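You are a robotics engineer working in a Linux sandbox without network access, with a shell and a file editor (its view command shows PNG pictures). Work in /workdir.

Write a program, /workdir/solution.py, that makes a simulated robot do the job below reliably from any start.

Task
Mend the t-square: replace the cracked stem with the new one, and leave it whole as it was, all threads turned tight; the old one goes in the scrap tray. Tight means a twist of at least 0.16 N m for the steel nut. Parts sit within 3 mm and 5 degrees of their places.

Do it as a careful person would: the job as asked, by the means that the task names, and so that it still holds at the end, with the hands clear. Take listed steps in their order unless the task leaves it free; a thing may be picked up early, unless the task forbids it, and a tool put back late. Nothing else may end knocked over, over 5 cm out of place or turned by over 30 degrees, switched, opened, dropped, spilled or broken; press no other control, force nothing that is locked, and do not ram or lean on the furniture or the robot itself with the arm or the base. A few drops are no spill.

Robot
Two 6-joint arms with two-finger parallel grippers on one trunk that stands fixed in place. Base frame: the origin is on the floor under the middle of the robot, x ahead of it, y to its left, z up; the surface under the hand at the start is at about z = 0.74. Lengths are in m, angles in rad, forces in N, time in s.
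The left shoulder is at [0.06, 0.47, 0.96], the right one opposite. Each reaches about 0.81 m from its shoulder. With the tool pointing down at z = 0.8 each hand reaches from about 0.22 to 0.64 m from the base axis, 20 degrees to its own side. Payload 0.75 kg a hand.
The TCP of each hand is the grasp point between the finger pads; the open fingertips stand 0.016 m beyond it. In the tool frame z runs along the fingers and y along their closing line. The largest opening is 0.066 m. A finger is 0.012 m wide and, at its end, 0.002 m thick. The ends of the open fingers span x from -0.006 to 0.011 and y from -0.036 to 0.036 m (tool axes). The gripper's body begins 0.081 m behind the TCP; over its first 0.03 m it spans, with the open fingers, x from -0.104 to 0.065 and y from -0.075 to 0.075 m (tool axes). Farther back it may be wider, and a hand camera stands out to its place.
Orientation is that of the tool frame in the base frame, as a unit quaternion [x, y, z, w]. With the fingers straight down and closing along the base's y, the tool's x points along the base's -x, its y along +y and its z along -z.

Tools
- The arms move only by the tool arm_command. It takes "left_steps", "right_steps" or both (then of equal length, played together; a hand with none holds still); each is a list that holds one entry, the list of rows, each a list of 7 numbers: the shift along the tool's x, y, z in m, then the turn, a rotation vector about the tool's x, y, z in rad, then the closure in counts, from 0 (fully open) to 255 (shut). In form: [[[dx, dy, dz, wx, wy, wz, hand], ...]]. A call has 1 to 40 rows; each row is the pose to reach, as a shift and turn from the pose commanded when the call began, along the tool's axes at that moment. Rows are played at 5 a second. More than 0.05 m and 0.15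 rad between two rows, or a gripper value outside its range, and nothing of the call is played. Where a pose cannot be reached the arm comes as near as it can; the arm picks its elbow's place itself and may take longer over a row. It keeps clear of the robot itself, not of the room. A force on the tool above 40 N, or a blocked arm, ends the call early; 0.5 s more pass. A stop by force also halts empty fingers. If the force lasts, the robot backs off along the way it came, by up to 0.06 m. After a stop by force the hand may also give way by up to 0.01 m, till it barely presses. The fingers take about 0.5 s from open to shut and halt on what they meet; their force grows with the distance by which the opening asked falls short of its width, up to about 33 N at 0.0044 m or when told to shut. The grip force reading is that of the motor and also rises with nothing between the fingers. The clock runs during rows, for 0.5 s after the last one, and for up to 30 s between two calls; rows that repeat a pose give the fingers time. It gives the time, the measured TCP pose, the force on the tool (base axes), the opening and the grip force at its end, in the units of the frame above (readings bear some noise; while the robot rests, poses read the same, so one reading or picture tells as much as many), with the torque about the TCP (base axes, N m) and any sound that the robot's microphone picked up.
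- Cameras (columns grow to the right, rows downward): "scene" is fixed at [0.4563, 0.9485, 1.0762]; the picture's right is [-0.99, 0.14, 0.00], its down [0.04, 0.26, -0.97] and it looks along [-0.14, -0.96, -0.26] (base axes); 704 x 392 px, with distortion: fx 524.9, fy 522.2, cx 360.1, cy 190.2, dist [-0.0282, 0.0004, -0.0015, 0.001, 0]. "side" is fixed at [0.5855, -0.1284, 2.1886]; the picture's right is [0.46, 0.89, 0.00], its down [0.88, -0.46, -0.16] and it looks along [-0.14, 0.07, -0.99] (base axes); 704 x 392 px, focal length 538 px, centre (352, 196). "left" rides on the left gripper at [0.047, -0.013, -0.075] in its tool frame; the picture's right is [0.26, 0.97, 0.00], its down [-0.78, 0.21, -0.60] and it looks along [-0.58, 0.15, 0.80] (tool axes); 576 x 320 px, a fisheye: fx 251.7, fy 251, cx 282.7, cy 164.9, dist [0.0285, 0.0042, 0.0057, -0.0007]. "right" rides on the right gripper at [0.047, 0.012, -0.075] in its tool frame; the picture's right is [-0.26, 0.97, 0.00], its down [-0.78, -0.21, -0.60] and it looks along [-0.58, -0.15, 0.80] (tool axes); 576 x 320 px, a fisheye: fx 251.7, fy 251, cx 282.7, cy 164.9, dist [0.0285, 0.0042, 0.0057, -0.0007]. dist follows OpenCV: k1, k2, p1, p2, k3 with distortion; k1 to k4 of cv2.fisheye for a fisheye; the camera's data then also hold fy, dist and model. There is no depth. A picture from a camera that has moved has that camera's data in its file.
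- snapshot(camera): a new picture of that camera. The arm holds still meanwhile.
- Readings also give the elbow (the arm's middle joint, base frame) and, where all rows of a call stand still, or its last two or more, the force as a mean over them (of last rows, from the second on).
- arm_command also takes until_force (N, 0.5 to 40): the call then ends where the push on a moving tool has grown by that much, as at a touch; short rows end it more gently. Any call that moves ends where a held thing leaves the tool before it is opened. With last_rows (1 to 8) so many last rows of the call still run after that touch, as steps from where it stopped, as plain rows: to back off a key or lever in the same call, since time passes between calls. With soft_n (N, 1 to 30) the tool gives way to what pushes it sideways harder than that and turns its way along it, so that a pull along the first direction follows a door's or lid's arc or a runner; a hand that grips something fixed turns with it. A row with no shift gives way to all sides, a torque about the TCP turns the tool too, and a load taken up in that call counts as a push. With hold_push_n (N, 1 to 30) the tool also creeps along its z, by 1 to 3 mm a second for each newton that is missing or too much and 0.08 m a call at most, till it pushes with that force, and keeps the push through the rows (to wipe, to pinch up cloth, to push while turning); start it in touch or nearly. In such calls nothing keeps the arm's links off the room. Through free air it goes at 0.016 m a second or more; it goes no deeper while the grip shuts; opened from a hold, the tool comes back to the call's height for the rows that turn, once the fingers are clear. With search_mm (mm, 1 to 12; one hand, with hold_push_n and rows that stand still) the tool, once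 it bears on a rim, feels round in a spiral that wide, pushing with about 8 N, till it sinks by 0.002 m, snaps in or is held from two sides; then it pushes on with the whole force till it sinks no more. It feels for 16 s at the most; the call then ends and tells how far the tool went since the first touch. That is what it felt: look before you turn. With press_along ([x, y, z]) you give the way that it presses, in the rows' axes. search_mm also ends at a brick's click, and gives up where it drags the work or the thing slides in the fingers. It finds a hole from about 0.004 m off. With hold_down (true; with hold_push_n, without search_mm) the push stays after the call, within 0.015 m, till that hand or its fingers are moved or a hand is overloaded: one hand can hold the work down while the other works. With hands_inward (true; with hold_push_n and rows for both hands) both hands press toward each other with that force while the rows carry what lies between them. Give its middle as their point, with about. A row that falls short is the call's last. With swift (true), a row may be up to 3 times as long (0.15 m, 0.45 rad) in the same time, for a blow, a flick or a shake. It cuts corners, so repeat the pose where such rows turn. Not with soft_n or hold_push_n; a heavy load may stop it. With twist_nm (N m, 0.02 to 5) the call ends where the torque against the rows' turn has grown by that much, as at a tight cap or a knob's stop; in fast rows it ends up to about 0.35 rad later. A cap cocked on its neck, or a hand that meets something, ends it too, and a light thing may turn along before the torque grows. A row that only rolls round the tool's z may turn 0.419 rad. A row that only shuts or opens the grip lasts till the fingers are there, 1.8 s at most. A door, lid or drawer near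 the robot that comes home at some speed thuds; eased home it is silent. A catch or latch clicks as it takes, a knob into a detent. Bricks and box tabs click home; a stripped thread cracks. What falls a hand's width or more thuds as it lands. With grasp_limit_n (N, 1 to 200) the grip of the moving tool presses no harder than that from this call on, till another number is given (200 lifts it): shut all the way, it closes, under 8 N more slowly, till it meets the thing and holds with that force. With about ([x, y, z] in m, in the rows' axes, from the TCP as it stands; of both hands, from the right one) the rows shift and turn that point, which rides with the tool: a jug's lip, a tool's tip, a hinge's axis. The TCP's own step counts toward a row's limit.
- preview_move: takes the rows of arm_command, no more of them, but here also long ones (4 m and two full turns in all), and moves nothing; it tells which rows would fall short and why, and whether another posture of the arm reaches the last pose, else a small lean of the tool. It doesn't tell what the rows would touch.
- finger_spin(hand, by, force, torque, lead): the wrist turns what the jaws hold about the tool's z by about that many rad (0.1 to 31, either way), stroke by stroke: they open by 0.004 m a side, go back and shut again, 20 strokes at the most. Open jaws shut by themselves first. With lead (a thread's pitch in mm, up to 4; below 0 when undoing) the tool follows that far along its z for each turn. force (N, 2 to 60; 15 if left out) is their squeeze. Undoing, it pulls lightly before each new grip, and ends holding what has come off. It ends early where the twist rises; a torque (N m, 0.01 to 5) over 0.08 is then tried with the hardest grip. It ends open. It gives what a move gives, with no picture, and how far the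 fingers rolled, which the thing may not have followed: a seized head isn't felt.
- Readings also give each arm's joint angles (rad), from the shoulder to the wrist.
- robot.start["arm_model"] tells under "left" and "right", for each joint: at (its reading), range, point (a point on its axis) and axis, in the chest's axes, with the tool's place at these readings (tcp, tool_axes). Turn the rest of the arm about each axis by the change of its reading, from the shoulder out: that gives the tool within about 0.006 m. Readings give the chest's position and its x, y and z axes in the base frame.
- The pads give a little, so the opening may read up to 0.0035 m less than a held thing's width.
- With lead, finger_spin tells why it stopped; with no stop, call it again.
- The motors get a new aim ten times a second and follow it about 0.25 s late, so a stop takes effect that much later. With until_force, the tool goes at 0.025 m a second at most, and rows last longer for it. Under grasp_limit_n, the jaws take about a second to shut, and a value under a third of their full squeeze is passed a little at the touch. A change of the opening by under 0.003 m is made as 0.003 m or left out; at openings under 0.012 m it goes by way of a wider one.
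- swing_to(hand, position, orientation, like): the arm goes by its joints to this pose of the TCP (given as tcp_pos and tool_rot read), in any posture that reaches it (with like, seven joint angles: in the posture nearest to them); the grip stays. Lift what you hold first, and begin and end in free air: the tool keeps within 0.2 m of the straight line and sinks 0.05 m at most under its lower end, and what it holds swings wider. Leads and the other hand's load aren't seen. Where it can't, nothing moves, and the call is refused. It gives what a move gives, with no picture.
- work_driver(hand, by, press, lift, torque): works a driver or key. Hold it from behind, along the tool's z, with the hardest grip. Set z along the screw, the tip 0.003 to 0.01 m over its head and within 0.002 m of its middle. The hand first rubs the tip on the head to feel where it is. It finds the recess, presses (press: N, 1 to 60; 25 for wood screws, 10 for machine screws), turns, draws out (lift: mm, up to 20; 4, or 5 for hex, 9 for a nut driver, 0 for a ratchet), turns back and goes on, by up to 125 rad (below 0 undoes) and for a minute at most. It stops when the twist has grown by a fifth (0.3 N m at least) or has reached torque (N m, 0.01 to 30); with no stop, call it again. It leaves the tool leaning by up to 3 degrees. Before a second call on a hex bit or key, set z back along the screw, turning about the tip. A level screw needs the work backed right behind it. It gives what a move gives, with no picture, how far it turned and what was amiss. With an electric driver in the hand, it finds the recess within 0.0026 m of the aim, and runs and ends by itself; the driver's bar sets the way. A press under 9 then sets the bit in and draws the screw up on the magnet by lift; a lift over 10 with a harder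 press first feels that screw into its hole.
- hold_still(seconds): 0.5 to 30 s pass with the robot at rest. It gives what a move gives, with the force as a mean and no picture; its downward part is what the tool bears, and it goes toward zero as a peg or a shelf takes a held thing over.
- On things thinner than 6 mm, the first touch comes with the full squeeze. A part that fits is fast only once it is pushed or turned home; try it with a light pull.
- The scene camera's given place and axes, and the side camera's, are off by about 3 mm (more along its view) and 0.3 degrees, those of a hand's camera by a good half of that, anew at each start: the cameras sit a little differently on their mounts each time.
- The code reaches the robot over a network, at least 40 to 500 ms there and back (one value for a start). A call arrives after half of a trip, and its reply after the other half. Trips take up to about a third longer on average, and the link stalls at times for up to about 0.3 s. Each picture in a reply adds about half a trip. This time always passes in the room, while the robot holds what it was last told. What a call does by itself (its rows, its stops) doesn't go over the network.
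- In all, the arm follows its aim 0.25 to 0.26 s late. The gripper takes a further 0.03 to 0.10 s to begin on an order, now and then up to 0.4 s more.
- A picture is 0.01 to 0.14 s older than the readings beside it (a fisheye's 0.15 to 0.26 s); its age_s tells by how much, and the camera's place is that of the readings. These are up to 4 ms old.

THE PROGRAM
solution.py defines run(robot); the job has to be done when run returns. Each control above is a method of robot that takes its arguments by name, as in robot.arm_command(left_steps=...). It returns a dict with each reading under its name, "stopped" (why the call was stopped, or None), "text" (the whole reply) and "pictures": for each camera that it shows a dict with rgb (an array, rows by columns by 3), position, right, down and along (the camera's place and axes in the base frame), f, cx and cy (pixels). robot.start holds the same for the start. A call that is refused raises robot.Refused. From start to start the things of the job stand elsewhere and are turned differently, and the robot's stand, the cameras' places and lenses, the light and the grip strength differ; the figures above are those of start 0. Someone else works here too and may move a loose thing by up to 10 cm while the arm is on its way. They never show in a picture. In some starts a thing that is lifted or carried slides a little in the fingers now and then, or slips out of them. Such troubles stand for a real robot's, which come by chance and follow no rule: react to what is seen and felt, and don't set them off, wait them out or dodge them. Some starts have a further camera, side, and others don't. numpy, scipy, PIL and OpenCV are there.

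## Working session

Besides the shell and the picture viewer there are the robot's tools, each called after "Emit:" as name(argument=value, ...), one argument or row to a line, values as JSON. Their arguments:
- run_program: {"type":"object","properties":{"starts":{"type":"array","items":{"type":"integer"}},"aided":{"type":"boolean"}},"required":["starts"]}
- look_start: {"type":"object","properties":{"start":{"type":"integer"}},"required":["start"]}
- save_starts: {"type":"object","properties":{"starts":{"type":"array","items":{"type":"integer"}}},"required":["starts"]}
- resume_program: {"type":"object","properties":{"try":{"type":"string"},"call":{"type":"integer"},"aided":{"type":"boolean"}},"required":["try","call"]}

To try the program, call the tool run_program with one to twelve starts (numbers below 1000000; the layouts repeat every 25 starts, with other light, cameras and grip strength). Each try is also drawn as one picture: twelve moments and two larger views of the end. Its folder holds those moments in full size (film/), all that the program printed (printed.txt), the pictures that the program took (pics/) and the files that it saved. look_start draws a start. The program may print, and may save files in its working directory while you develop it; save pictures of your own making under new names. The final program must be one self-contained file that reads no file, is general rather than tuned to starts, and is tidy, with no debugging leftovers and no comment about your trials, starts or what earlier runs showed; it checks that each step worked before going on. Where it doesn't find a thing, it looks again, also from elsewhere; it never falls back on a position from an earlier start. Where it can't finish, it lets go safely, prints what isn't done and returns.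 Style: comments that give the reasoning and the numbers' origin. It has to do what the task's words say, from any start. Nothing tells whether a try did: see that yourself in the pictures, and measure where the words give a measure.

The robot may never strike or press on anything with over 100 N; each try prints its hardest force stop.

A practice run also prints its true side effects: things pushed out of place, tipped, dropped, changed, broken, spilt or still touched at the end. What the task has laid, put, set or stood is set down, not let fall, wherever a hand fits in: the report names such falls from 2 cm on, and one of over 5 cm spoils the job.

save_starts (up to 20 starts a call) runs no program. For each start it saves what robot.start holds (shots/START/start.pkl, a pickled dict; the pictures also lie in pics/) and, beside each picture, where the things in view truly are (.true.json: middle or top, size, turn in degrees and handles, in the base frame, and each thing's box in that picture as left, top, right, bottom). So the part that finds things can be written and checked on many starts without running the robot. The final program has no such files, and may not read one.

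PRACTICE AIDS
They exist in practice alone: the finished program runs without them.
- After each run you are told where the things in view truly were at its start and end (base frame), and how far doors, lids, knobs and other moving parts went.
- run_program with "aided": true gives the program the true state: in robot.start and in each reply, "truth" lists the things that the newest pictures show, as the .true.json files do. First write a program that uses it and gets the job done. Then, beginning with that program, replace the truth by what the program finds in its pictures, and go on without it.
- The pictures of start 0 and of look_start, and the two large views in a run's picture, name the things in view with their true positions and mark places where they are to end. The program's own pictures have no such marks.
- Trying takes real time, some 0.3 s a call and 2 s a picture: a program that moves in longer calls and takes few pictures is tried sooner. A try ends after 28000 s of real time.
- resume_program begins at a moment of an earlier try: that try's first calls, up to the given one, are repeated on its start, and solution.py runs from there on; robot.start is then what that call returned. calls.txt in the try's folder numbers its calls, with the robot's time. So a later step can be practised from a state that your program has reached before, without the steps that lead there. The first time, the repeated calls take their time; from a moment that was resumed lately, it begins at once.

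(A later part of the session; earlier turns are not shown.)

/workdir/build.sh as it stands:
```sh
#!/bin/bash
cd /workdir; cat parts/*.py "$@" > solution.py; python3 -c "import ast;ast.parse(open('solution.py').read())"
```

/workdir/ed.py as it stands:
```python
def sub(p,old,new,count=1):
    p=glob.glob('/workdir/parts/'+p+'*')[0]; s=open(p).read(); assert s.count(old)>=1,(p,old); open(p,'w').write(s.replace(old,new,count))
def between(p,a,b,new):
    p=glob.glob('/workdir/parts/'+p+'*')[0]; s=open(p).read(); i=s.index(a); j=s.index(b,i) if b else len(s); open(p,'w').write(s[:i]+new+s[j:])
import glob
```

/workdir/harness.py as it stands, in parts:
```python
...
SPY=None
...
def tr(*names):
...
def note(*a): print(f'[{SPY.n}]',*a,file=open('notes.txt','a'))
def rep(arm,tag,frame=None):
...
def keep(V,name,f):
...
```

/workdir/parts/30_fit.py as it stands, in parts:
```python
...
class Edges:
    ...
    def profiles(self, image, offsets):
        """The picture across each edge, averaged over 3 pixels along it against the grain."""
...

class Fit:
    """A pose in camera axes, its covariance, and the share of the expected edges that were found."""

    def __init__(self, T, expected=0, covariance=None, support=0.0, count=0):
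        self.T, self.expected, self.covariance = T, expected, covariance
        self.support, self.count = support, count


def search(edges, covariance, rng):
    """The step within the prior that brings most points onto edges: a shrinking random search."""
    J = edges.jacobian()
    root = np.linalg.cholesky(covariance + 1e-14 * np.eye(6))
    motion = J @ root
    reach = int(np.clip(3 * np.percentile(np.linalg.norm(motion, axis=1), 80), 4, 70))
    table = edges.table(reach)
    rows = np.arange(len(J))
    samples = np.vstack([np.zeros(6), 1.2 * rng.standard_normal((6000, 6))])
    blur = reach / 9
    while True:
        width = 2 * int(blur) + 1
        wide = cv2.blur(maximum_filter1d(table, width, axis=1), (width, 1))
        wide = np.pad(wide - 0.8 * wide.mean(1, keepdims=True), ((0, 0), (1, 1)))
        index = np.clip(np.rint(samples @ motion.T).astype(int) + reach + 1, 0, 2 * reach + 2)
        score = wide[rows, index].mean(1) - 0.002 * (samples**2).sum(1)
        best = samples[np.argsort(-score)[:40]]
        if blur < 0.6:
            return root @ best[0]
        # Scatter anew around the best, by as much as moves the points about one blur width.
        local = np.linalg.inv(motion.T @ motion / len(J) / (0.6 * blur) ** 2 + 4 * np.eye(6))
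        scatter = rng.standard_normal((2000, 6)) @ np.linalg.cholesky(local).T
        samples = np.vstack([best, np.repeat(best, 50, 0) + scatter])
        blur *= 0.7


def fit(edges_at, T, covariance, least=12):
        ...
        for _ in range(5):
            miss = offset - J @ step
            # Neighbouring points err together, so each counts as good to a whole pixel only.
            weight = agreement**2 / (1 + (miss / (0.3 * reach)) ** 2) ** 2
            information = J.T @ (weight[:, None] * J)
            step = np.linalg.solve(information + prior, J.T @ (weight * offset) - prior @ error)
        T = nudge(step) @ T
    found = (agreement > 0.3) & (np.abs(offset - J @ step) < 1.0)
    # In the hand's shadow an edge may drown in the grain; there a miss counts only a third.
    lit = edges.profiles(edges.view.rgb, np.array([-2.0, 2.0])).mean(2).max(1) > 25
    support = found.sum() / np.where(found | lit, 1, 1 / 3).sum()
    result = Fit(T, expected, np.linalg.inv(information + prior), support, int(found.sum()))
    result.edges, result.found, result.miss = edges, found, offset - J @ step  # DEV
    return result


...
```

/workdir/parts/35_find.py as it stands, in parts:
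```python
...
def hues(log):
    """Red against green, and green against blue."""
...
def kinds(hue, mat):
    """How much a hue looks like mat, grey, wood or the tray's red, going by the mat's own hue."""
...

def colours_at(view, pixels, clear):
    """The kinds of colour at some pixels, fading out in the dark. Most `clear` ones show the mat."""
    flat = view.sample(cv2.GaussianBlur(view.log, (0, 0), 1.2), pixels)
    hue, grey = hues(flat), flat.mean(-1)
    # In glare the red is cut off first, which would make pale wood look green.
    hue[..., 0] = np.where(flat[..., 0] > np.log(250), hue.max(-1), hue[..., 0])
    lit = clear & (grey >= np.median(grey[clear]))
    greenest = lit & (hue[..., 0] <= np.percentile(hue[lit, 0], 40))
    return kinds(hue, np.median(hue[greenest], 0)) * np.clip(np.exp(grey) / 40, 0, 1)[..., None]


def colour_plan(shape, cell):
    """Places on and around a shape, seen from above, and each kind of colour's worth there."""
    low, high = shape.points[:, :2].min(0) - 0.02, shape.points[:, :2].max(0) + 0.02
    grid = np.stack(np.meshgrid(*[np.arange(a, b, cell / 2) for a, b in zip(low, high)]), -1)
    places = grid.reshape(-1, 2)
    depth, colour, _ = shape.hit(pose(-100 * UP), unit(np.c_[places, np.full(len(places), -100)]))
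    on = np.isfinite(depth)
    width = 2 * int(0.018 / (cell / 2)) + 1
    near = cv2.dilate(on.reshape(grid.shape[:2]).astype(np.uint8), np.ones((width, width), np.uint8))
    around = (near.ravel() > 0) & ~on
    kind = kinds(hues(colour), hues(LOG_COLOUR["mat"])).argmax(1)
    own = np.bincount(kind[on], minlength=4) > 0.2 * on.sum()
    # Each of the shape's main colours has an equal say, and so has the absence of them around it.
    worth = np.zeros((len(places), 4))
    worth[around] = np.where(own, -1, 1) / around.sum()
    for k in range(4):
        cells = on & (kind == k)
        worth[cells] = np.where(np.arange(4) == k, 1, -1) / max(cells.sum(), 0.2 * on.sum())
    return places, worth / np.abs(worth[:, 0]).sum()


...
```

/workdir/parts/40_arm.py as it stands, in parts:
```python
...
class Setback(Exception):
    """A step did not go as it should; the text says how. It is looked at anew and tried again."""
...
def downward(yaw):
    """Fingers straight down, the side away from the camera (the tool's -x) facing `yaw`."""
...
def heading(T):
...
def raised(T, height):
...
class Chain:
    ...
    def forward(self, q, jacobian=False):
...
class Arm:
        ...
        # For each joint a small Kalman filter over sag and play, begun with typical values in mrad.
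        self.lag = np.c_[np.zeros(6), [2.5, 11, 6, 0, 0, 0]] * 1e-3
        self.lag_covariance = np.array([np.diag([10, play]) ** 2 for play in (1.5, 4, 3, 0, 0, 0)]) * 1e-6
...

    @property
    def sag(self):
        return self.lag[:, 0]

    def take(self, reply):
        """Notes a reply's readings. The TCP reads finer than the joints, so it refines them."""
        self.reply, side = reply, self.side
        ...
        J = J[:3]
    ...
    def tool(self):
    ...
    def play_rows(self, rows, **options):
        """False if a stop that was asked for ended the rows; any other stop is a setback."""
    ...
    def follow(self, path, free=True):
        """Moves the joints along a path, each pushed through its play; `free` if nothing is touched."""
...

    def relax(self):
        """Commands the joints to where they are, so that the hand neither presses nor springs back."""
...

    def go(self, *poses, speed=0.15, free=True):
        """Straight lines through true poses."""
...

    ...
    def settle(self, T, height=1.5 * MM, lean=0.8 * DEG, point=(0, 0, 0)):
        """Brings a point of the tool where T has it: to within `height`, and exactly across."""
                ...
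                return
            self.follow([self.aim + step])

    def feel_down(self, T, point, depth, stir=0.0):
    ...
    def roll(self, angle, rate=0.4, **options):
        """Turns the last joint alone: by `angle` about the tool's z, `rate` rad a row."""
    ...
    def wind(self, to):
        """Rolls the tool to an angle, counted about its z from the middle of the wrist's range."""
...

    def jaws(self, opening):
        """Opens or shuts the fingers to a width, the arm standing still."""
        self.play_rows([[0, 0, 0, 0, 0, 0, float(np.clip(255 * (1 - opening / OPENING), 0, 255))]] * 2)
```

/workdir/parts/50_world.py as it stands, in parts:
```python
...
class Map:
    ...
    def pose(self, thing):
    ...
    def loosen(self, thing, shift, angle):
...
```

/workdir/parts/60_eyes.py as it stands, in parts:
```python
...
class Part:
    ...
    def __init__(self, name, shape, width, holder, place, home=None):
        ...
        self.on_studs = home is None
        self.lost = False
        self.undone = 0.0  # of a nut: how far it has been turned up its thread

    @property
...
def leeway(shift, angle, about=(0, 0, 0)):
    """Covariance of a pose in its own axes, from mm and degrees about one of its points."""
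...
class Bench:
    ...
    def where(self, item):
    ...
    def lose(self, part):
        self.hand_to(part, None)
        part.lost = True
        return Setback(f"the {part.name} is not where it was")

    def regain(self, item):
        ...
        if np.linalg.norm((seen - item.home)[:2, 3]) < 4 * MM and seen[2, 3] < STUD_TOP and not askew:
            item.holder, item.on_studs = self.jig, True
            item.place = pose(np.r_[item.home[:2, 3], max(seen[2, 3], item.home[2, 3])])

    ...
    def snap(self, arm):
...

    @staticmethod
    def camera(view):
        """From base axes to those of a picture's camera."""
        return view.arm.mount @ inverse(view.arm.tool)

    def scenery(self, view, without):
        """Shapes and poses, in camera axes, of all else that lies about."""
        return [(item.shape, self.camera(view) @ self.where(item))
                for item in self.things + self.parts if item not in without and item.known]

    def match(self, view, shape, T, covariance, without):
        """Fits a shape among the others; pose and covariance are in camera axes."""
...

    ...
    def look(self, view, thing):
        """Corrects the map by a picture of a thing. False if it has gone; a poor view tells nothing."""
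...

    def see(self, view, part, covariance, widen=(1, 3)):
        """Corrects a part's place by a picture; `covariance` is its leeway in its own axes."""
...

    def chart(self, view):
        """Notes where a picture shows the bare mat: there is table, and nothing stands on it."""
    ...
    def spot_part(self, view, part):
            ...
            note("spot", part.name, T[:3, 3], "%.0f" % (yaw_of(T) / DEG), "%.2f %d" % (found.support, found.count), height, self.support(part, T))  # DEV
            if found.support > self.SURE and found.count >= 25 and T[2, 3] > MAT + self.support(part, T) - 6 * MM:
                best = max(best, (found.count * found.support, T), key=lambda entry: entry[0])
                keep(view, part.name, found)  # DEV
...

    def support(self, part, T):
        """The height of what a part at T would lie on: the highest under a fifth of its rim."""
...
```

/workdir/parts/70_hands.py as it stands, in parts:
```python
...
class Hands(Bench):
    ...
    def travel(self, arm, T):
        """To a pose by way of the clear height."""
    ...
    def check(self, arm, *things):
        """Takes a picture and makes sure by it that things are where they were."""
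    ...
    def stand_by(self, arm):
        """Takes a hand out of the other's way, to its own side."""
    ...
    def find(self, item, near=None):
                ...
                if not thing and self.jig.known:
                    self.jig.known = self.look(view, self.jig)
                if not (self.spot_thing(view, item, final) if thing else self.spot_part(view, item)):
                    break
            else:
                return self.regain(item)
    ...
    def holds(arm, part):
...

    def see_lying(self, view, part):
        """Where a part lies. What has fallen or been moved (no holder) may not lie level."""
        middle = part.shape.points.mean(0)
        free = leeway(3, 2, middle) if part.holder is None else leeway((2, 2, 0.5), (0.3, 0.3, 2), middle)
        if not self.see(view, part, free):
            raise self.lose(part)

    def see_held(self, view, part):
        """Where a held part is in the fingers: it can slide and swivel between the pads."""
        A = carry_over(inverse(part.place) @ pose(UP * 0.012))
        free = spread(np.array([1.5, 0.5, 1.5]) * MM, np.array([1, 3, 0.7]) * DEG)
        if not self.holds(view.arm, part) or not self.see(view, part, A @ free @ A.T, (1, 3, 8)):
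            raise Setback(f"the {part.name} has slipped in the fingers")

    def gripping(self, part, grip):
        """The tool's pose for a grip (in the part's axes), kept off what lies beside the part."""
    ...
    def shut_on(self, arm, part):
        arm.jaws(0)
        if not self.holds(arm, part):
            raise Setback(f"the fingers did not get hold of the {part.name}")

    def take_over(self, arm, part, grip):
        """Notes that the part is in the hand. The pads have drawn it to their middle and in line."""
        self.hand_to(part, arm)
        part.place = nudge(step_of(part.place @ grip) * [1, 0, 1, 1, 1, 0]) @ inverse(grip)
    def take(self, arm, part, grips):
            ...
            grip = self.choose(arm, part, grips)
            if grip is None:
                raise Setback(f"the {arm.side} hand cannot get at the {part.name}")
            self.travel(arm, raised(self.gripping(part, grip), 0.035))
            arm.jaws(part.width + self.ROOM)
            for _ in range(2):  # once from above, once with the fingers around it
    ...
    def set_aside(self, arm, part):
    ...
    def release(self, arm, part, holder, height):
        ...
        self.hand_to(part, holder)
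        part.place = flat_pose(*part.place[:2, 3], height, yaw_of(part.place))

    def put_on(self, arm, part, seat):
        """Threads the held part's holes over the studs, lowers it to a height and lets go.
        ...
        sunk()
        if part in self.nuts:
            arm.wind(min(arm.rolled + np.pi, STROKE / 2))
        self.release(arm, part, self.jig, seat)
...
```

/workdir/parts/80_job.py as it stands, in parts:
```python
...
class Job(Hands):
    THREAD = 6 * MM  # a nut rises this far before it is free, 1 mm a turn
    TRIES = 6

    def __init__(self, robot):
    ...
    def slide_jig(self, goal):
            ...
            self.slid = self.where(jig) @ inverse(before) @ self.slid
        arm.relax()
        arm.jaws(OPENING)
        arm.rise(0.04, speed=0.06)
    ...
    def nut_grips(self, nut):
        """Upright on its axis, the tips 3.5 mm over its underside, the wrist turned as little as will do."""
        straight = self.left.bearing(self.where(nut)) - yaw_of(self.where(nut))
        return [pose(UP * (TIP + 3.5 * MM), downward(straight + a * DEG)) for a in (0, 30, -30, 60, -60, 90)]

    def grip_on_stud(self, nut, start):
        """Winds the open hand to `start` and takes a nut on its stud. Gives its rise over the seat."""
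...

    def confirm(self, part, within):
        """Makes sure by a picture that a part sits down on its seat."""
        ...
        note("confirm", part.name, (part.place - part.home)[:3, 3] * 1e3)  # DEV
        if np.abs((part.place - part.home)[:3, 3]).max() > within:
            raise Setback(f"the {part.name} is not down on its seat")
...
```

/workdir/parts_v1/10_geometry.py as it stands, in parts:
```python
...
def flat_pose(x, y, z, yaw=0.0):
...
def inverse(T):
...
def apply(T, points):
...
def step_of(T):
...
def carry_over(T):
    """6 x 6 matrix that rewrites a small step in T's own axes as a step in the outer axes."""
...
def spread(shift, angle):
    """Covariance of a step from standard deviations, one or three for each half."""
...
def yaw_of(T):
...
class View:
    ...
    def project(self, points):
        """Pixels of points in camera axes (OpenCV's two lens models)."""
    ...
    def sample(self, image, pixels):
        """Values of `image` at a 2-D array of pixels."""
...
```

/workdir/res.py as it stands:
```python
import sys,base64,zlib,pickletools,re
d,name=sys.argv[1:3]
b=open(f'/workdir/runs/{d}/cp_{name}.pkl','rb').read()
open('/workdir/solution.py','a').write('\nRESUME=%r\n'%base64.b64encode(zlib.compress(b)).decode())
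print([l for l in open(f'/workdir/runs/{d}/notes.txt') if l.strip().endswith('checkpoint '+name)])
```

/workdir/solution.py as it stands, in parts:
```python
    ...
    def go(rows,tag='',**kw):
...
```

```bash
cd /workdir && python3 - <<'EOF'
from ed import *
# mat hue
between('35','def colours_at(','def colour_plan(','''def colours_at(view, pixels, clear):
    """The kinds of colour at some pixels, fading out in the dark."""
    flat = view.sample(cv2.GaussianBlur(view.log, (0, 0), 1.2), pixels)
    hue, grey = hues(flat), flat.mean(-1)
    # In glare the red is cut off first, which would make pale wood look green.
    hue[..., 0] = np.where(flat[..., 0] > np.log(250), hue.max(-1), hue[..., 0])
    # A camera's colour cast shifts all hues alike, by up to 0.08; the lit mat shows how.
    mat = hues(LOG_COLOUR["mat"])
    like = clear & (grey > np.log(60)) & (np.linalg.norm(hue - mat, axis=-1) < 0.13)
    if like.sum() > 100:
        mat = np.median(hue[like], 0)
    return kinds(hue, mat) * np.clip(np.exp(grey) / 40, 0, 1)[..., None]


''')
between('30','class Fit:','def search(','''class Fit:
    """A pose in camera axes with its covariance, and how many of the expected edges were found."""

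    def __init__(self, T, expected=0, covariance=None, found=np.zeros(0, bool), lit=np.zeros(0, bool)):
        self.T, self.expected, self.covariance, self.count = T, expected, covariance, int(found.sum())
        self.share = self.count / max(len(found), 1)
        self.missing = (lit & ~found).sum() / max(len(found), 1)
        # In the hand's shadow an edge may drown in the grain; there a miss counts only a third.
        self.support = self.count / max(np.where(found | lit, 1, 1 / 3).sum(), 1)


''')
between('30',"    # In the hand's shadow an edge may drown in the grain; there a miss counts only a third.\n    lit",'    result.edges,','''    lit = edges.profiles(edges.view.rgb, np.array([-2.0, 2.0])).mean(2).max(1) > 25
    result = Fit(T, expected, np.linalg.inv(information + prior), found, lit)
''')
between('60','    def see(self','    def chart(','''    def see(self, view, part, covariance, widen=(3,)):
        """Corrects a part's place by a picture; `covariance` is its leeway in its own axes.

        True if the part shows, False if it is not there, None if the view is too dark to tell.
        """
        T = self.camera(view) @ self.where(part)
        covariance = carry_over(T) @ covariance @ carry_over(T).T
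        found = self.match(view, part.shape, T, covariance, [part])
        for scale in widen:
            if found.support < 0.7:
                # A wider search has more chances to fit by luck, so it has to be clearly better.
                wider = self.match(view, part.shape, T, scale**2 * covariance, [part])
                if wider.share > max(found.share + 0.1, self.FOUND):
                    found = wider
        d = step_of(inverse(T) @ found.T); note("see", part.name, "%.2f %.2f %.2f %d" % (found.support, found.share, found.missing, found.count), d[:3] * 1e3, d[3:] / DEG); keep(view, part.name, found)  # DEV
        if found.support > self.FOUND:
            part.place = part.place @ inverse(T) @ found.T
            return True
        return False if found.missing > self.GONE else None

''')
sub('60','''            if found.support > self.SURE and found.count >= 25 and T[2, 3] > MAT + self.support(part, T) - 6 * MM:
''','''            if (found.share > self.SURE and found.count >= min(len(part.shape.points) / 4, 100)
                    and T[2, 3] > MAT + self.support(part, T) - 6 * MM
                    and (part.shape is STEM or self.colourless(view, part.shape, found.T))):
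''')
sub('60','''    def support(self, part, T):''','''    @staticmethod
    def colourless(view, shape, T):
        """Whether a shape's top looks like steel: grey in the light, a little warmer in the shade."""
        rim = shape.points[(shape.owner == 0) & (shape.points[:, 2] == shape.prisms[0].high)]
        top = view.sample(view.log, view.project(apply(T, rim * [0.65, 0.75, 1]))[None])[0]
        return np.linalg.norm(np.median(hues(top), 0) - [0.08, 0.12]) < 0.19

    def support(self, part, T):''')
sub('60','''        self.lost = False
        self.undone''','''        self.lost = False
        self.flat = True  # it is known to lie level
        self.undone''')
sub('60','        part.lost = True\n','        part.lost, part.flat = True, False\n')
sub('60','            item.holder, item.on_studs = self.jig, True\n','            item.holder, item.on_studs, item.flat = self.jig, True, True\n')
between('70','    def see_lying(','    def gripping(','''    def see_lying(self, view, part):
        """Where a part lies. On the bare mat, less is known of the camera's own height and lean."""
        shift, angle = (3, 2) if not part.flat else ((2, 2, 0.5), (0.3, 0.3, 2)) if part.holder else ((2, 2, 1.2), (0.5, 0.5, 2))
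        if self.see(view, part, leeway(shift, angle, part.shape.points.mean(0))) is False:
            raise self.lose(part)

    def see_held(self, view, part):
        """Where a held part is in the fingers: it can slide and swivel between the pads."""
        A = carry_over(inverse(part.place) @ pose(UP * 0.012))
        free = spread(np.array([1.5, 0.5, 1.5]) * MM, np.array([1, 3, 0.7]) * DEG)
        if not self.holds(view.arm, part) or self.see(view, part, A @ free @ A.T, (3, 8)) is False:
            raise Setback(f"the {part.name} has slipped in the fingers")

''')
sub('70','''        if not self.holds(arm, part):
            raise Setback(f"the fingers did not get hold of the {part.name}")

    def take_over''','''        if not self.holds(arm, part):
            if arm.opening < part.width / 2 and not isinstance(part.holder, Arm):
                raise self.lose(part)
            raise Setback(f"the fingers did not get hold of the {part.name}")

    def take_over''')
sub('70','''            if grip is None:
                raise Setback(f"the {arm.side} hand cannot get at the {part.name}")
''','''            if grip is None:
                self.lose(part)  # it may only have been seen wrongly
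                raise Setback(f"the {arm.side} hand cannot get at the {part.name}")
''')
sub('70','''        part.place = flat_pose(*part.place[:2, 3], height, yaw_of(part.place))
''','''        part.place, part.flat = flat_pose(*part.place[:2, 3], height, yaw_of(part.place)), True
''')
sub('70','''        if part in self.nuts:
            arm.wind''','''        if part in self.nuts and arm.upright:
            arm.wind''')
sub('40','''    @property
    def rolled(self):''','''    @property
    def upright(self):
        return self.tool[2, 2] < -np.cos(4 * DEG)

    @property
    def rolled(self):''')
between('40','    def relax(self):','    def go(self','')
between('40','    def jaws(self',None,'''    def jaws(self, opening):
        """Opens or shuts the fingers to a width, the arm standing still.

        The big joints are first commanded to where they are, or the hand would press on what it
        takes, spring back from what it lets go, and creep while the wrist turns.
        """
        easy = np.r_[(self.q + self.sag)[BIG], self.command[WRIST]]
        step = [*map(float, step_of(inverse(self.chain.forward(self.command)) @ self.chain.forward(easy)))]
        closure = float(np.clip(255 * (1 - opening / OPENING), 0, 255))
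        self.play_rows([step + [self.closure]] + [step + [closure]] * 2)
        self.command = easy
''')
sub('80','        arm.relax()\n','')
sub('40','''            self.follow([self.aim + step])
''','''            count = int(np.abs(step).max() / 0.03) + 1
            self.follow([self.aim + step * (k + 1) / count for k in range(count)])
''')
sub('80','''            self.look(view, self.jig)
            self.chart(view)
''','''            self.look(view, self.jig)
            self.chart(view)
        self.stand_by(self.right)
''')
between('80','    def grip_on_stud(','    def confirm(','''    def grip_on_stud(self, nut, start, inset=0.0):
        """Winds the open hand to `start` and takes a nut on its stud. Gives its rise over the seat.

        With `inset` the nut comes that much nearer to the pads' middle, off the wrist's axis.
        """
        arm = self.left
        over = lambda: pose(self.where(nut)[:3, 3] + UP * self.NUT_GRIP, downward(heading(arm.tool))) @ pose((-inset, 0, 0))
        if np.linalg.norm((over() - arm.tool)[:3, 3]) > 0.008 or not arm.upright:
            self.travel(arm, raised(self.where(nut) @ self.nut_grips(nut)[0], 0.025))
        arm.jaws(NUT_WIDTH + 0.02)
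        # As the wrist winds back, the fingertips sweep over the strip.
        clearance = arm.tool[2, 3] - TIP - MAT - NUT_SEAT
        if clearance < 4 * MM:
            arm.rise(6 * MM - clearance, speed=0.04)
        arm.wind(start)
        if (arm.tool - over())[2, 3] > 0.012:
            self.check(arm, self.jig)
            arm.go(raised(over(), 2 * MM), speed=0.04)
        nut.sure = False
        self.map.loosen(self.jig, 0.7 * MM, 0.3 * DEG)  # turning a nut may shift the jig a little
        if not self.see(self.check(arm, self.jig), nut, leeway((0.3, 0.3, 1), 0.3)):
            raise self.lose(nut)
        rise = float(np.clip((nut.place - nut.home)[2, 3], 0, self.THREAD))
        nut.place = raised(nut.home, rise)
        arm.settle(over())
        rep(arm, "grip", self.where(nut))  # DEV
        self.shut_on(arm, nut)
        return rise

    def remove_nut(self, nut):
        arm, stroke = self.left, STROKE / (2 * np.pi) * MM
        for _ in range(14):
            if not nut.on_studs:
                break
            rise = self.grip_on_stud(nut, STROKE / 2)
            arm.roll(-STROKE)
            nut.place = raised(nut.home, min(rise + stroke, self.THREAD))
            # The turns count only as far as the pictures show that the nut has followed.
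            nut.undone = min(nut.undone, rise + MM) + stroke
            note("undo", rise * 1e3, nut.undone * 1e3, tr("steel nut"))  # DEV
            if nut.undone > self.THREAD + 0.3 * MM:
                self.take_over(arm, nut, pose(UP * self.NUT_GRIP, downward(heading(arm.tool) - yaw_of(self.where(nut)))))
        else:
            raise Setback(f"the {nut.name} does not come off")
        self.take(arm, nut, self.nut_grips(nut))
        arm.wind(0)
        self.set_aside(arm, nut)

    def fit_nut(self, nut):
        arm = self.left
        if not nut.on_studs:
            self.take(arm, nut, self.nut_grips(nut))
            self.put_on(arm, nut, NUT_SEAT + self.THREAD)
        for _ in range(14):
            rise = self.grip_on_stud(nut, -STROKE / 2)
            # The stop on twist comes late in fast rows, so the last turns are made at half speed.
            free = arm.roll(STROKE, rate=0.4 if rise > 1.8 * MM else 0.2, twist_nm=0.1)
            turned = arm.rolled + STROKE / 2
            rise -= turned / (2 * np.pi) * MM
            nut.place = raised(nut.home, max(rise, 0))
            rep(arm, "stroke to %.2f" % (rise * 1e3), self.where(self.jig)); note(tr("steel nut"))  # DEV
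            if not free and rise > 2 * MM:
                arm.roll(-min(turned + 0.2, STROKE))  # it binds well above its seat: ease it back
            elif not free and self.tighten(nut):
                break
        else:
            raise Setback(f"the {nut.name} did not come tight")
        arm.jaws(NUT_WIDTH + 0.012)
        arm.rise(0.03, speed=0.08)
        self.confirm(nut, 1.5 * MM)

    def tighten(self, nut):
        """Turns a seated nut on in small steps; True if it took more than the 0.16 N m asked for.

        The reading holds about 0.04 N m of the wrist's own friction and 0.025 of noise, so the
        mean of two should reach 0.28. A weak gripper slips before that, with a peak each time the
        pads ride over one of the nut's twelve corners; then two fresh grips have to reach 0.21.
        """
        arm, peaks = self.left, []
        for _ in range(4):
            self.grip_on_stud(nut, -0.3, inset=2 * MM)
            start, twists = arm.tool, [0.0]
            for _ in range(14):  # 0.2 rad to take up the give, and a twelfth of a turn
                arm.roll(0.05)
                twists.append(arm.reply[arm.side + "_ft_torque"][2])
                # Slipping pads also wander sideways, and would come off the nut in the end.
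                if np.mean(twists[-2:]) > 0.28 or np.linalg.norm((arm.tool - start)[:2, 3]) > 2.5 * MM:
                    break
            peaks.append(np.convolve(twists, [0.5, 0.5]).max())
            note("tighten", twists, (arm.tool - start)[:2, 3] * 1e3, tr("steel nut"))  # DEV
            if peaks[-1] > 0.28 or sum(peak > 0.21 for peak in peaks) >= 2:
                return True
            if peaks[-1] < 0.14:  # it is not on its seat after all
                break
        return False

''')
sub('80','    TRIES = 6\n','    NUT_GRIP = TIP + 4.5 * MM  # height of the TCP over a nut: the pads cover its knurled ring\n    TRIES = 6\n')
sub('80','''        """Upright on its axis, the tips 3.5 mm over its underside, the wrist turned as little as will do."""''','''        """Upright on its axis, the wrist turned as little as will do."""''')
sub('80','pose(UP * (TIP + 3.5 * MM), downward(straight','pose(UP * self.NUT_GRIP, downward(straight')
sub('80','''        if np.abs((part.place - part.home)[:3, 3]).max() > within:''','''        off = (part.place - part.home)[:3, 3]
        if max(np.linalg.norm(off[:2]), off[2]) > within:''')
EOF
cat > exp_tq.py <<'EOF'
def experiment(job):
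    arm,nut=job.left,job.nuts[0]
    arm.play_rows([[0,0,0,0,0,0,arm.closure]],grasp_limit_n=19.5)
    def yaw():
        job.snap(arm); return [t['yaw'] for t in SPY.seen if t['name']=='steel nut' and t['centre'][2]>.78]
    job.tighten=lambda n:True
    job.confirm=lambda *a:None
    job.fit_nut(nut); print('after stop',yaw())
    del job.tighten
    for k in range(2): print(Job.tighten(job,nut),yaw(),arm.reply['left_grasp_force'])
    arm.play_rows([[0,0,0,0,0,0,arm.closure]],grasp_limit_n=200)
    job.grip_on_stud(nut,-0.3,2*MM)
    def mean(): 
        t=[]
        for k in range(5): arm.play_rows([[0,0,0,0,0,0,255.]]); t.append(arm.reply['left_ft_torque'][2])
        return round(np.mean(t),3)
    for k in range(16):
        arm.roll(0.025); print(k,arm.reply['left_ft_torque'][2],mean(),'lag %.1f'%((arm.command-arm.q-arm.sag)[5]*1e3),yaw(),arm.opening)
    arm.jaws(0.04)
    for k in range(4):
        arm.roll(0.05); print('free',arm.reply['left_ft_torque'][2],'lag %.1f'%((arm.command-arm.q-arm.sag)[5]*1e3))
    t=[]
    for k in range(16): arm.roll(0.05); t.append(arm.reply['left_ft_torque'][2])
    print(np.mean(t),np.std(t))
def patch(job):
    for p in job.parts: p.__dict__.setdefault('flat',True)
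    experiment(job)
Job.work=patch
EOF
./build.sh harness.py exp_tq.py && python3 res.py 017_start54 s6
```

```text
['[345] checkpoint s6\n']
```

Emit:
resume_program(
  try="017_start54",
  call=345,
  aided=true,
)

```text
start 54: the program ran to its end; ended at 615 s after 12 calls; force stops 1, the hardest at 42 N; side effects: square stem worn is still touched; picture: runs/021_start54/film.png
truly, at the start (base frame, m): setting jig middle [0.479, -0.089, 0.754], turned -106.0 degrees; walnut square head middle [0.517, 0.046, 0.772], turned -106.0 degrees; new stem middle [0.483, -0.404, 0.762], turned 177.0 degrees; clamp strip middle [0.517, 0.046, 0.777], turned -106.0 degrees; steel nut middle [0.486, 0.054, 0.787], turned -106.0 degrees; steel nut middle [0.547, 0.037, 0.787], turned -106.0 degrees; cracked stem middle [0.481, -0.083, 0.771], turned -106.0 degrees; scrap tray top [0.491, 0.209, 0.744], turned 2.0 degrees; scrap tray middle [0.491, 0.209, 0.755], turned 2.0 degrees; spare stem board middle [0.483, -0.404, 0.75], turned 177.0 degrees
truly, at the end (base frame, m): setting jig middle [0.433, -0.072, 0.754], turned -91.0 degrees; walnut square head middle [0.435, 0.067, 0.772], turned -91.0 degrees; new stem middle [0.531, -0.018, 0.755], turned -100.0 degrees; clamp strip middle [0.423, 0.059, 0.785], turned 93.0 degrees; steel nut middle [0.374, 0.007, 0.76], turned -95.0 degrees; steel nut middle [0.305, 0.092, 0.746], turned -102.0 degrees; cracked stem middle [0.431, -0.067, 0.771], turned -92.0 degrees; scrap tray top [0.494, 0.216, 0.744], turned 2.0 degrees; scrap tray middle [0.494, 0.216, 0.755], turned 2.0 degrees; spare stem board middle [0.483, -0.404, 0.75], turned 177.0 degrees
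FAILED 357 Setback('the left arm did not get there (stopped in row 2 (left hand): the force on the tool passed its limit at 42 N (the readings are from after the stop); the commanded pose is now the measured one)')
```

```bash
cd /workdir && ls && cat build.sh && wc -l parts/* && cat harness.py
```

```text
aided.py
build.sh
bundle.py
cp.py
dev.py
e1.py
e2.py
e3.py
e4.py
e5.py
e_base.py
ed.py
err1.py
errmodel.py
exp_base.py
exp_common.py
exp_tq.py
fing.py
fingers0.py
geo1.py
geo2.py
harness.py
kin0.py
lag.py
lag2.py
lag3.py
lay.py
lg.py
mont.py
o1.txt
o2.txt
parts
parts_v1
pics
reach.py
res.py
runs
shots
show.py
solution.py
start0
summ.py
t_free.py
t_hue.py
t_nut.py
t_nut2.py
t_nut3.py
t_spot.py
t_strip.py
t_tray.py
tips.py
tri.py
v
#!/bin/bash
cd /workdir; cat parts/*.py "$@" > solution.py; python3 -c "import ast;ast.parse(open('solution.py').read())"
  130 parts/10_geometry.py
  133 parts/20_models.py
  216 parts/30_fit.py
  103 parts/35_find.py
  314 parts/40_arm.py
   91 parts/50_world.py
  258 parts/60_eyes.py
  276 parts/70_hands.py
  351 parts/80_job.py
 1872 total


# ======== development harness (not part of the final program)
import pickle,io,base64,zlib
LOG=[]
class Spy:
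    def __init__(s,robot,n=0): s.r=robot; s.start=robot.start; s.Refused=robot.Refused; s.n=n; s.last=robot.start; s.seen=robot.start.get('truth',[])
    def __getattr__(s,name):
        def call(**kw):
            r=getattr(s.r,name)(**kw); s.n+=1; s.last=r
            if r.get('truth'): s.seen=r['truth']
            for l in extra(r):
                if l and not l.startswith(QUIET): note('TEXT',name,l[:200])
            LOG.append((s.n,name,kw,r)); return r
        return call
SPY=None
QUIET=('taken',)
def tr(*names):
    return [(t['name'][:9],t['centre'],t['yaw'],t['tilt']) for t in SPY.seen if t['name'] in names and 'centre' in t]
def extra(r):
    return [l for l in r['text'].split('\n') if not any(l.startswith(k) for k in ('left_','right_','chest','time','left joints','right joints'))]
def note(*a): print(f'[{SPY.n}]',*a,file=open('notes.txt','a'))
def rep(arm,tag,frame=None):
    r=arm.reply; T=arm.tool if frame is None else inverse(frame)@arm.tool
    note(f'{tag} t={r["time"]} tcp',np.round(T[:3,3]*1e3,1),'tilt',np.round(T[:2,2]/DEG,1),'j6 %.2f'%arm.q[5],'w',arm.opening,'F',r.get(arm.side+'_mean force',r[arm.side+'_force']),'Mz',r[arm.side+'_ft_torque'][2],'g',r[arm.side+'_grasp_force'],r['stopped'] or '',extra(r) or '')
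class P(pickle.Pickler):
    def persistent_id(s,o):
        if o is SPY: return 'SPY'
        if isinstance(o,type) and globals().get(o.__name__) is o and o.__module__==P.__module__: return o.__name__
        if isinstance(o,Shape):
            for k,v in globals().items():
                if v is o: return k
class U(pickle.Unpickler):
    def persistent_load(s,k): return globals()[k]
def checkpoint(job,name):
    b=io.BytesIO(); P(b,protocol=2).dump((SPY.n,job)); open(f'cp_{name}.pkl','wb').write(b.getvalue()); note('checkpoint',name)
KEEP=[]
def keep(V,name,f):
    KEEP.append((SPY.n,name,V.rgb.astype(np.uint8) if not KEEP or KEEP[-1][0]!=SPY.n else KEEP[-1][2],{k:v for k,v in V.__dict__.items() if k not in('rgb','log','arm','hidden')},V.arm.mount,V.arm.opening,f.T,(f.edges.pixels,f.found) if f.count else None))
RESUME=None
def run(robot):
    global SPY
    np.set_printoptions(precision=2,suppress=True,linewidth=200)
    SPY=Spy(robot)
    try:
        if RESUME:
            SPY.n,job=U(io.BytesIO(zlib.decompress(base64.b64decode(RESUME)))).load()
        else: job=Job(SPY)
        job.work()
    except Exception as e:
        import traceback; note(traceback.format_exc()); print('FAILED',SPY.n,repr(e))
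    finally: pickle.dump([(n,a,k,{x:y for x,y in r.items() if x!='pictures'}) for n,a,k,r in LOG],open('log.pkl','wb')); pickle.dump(KEEP,open('keep.pkl','wb'))
```

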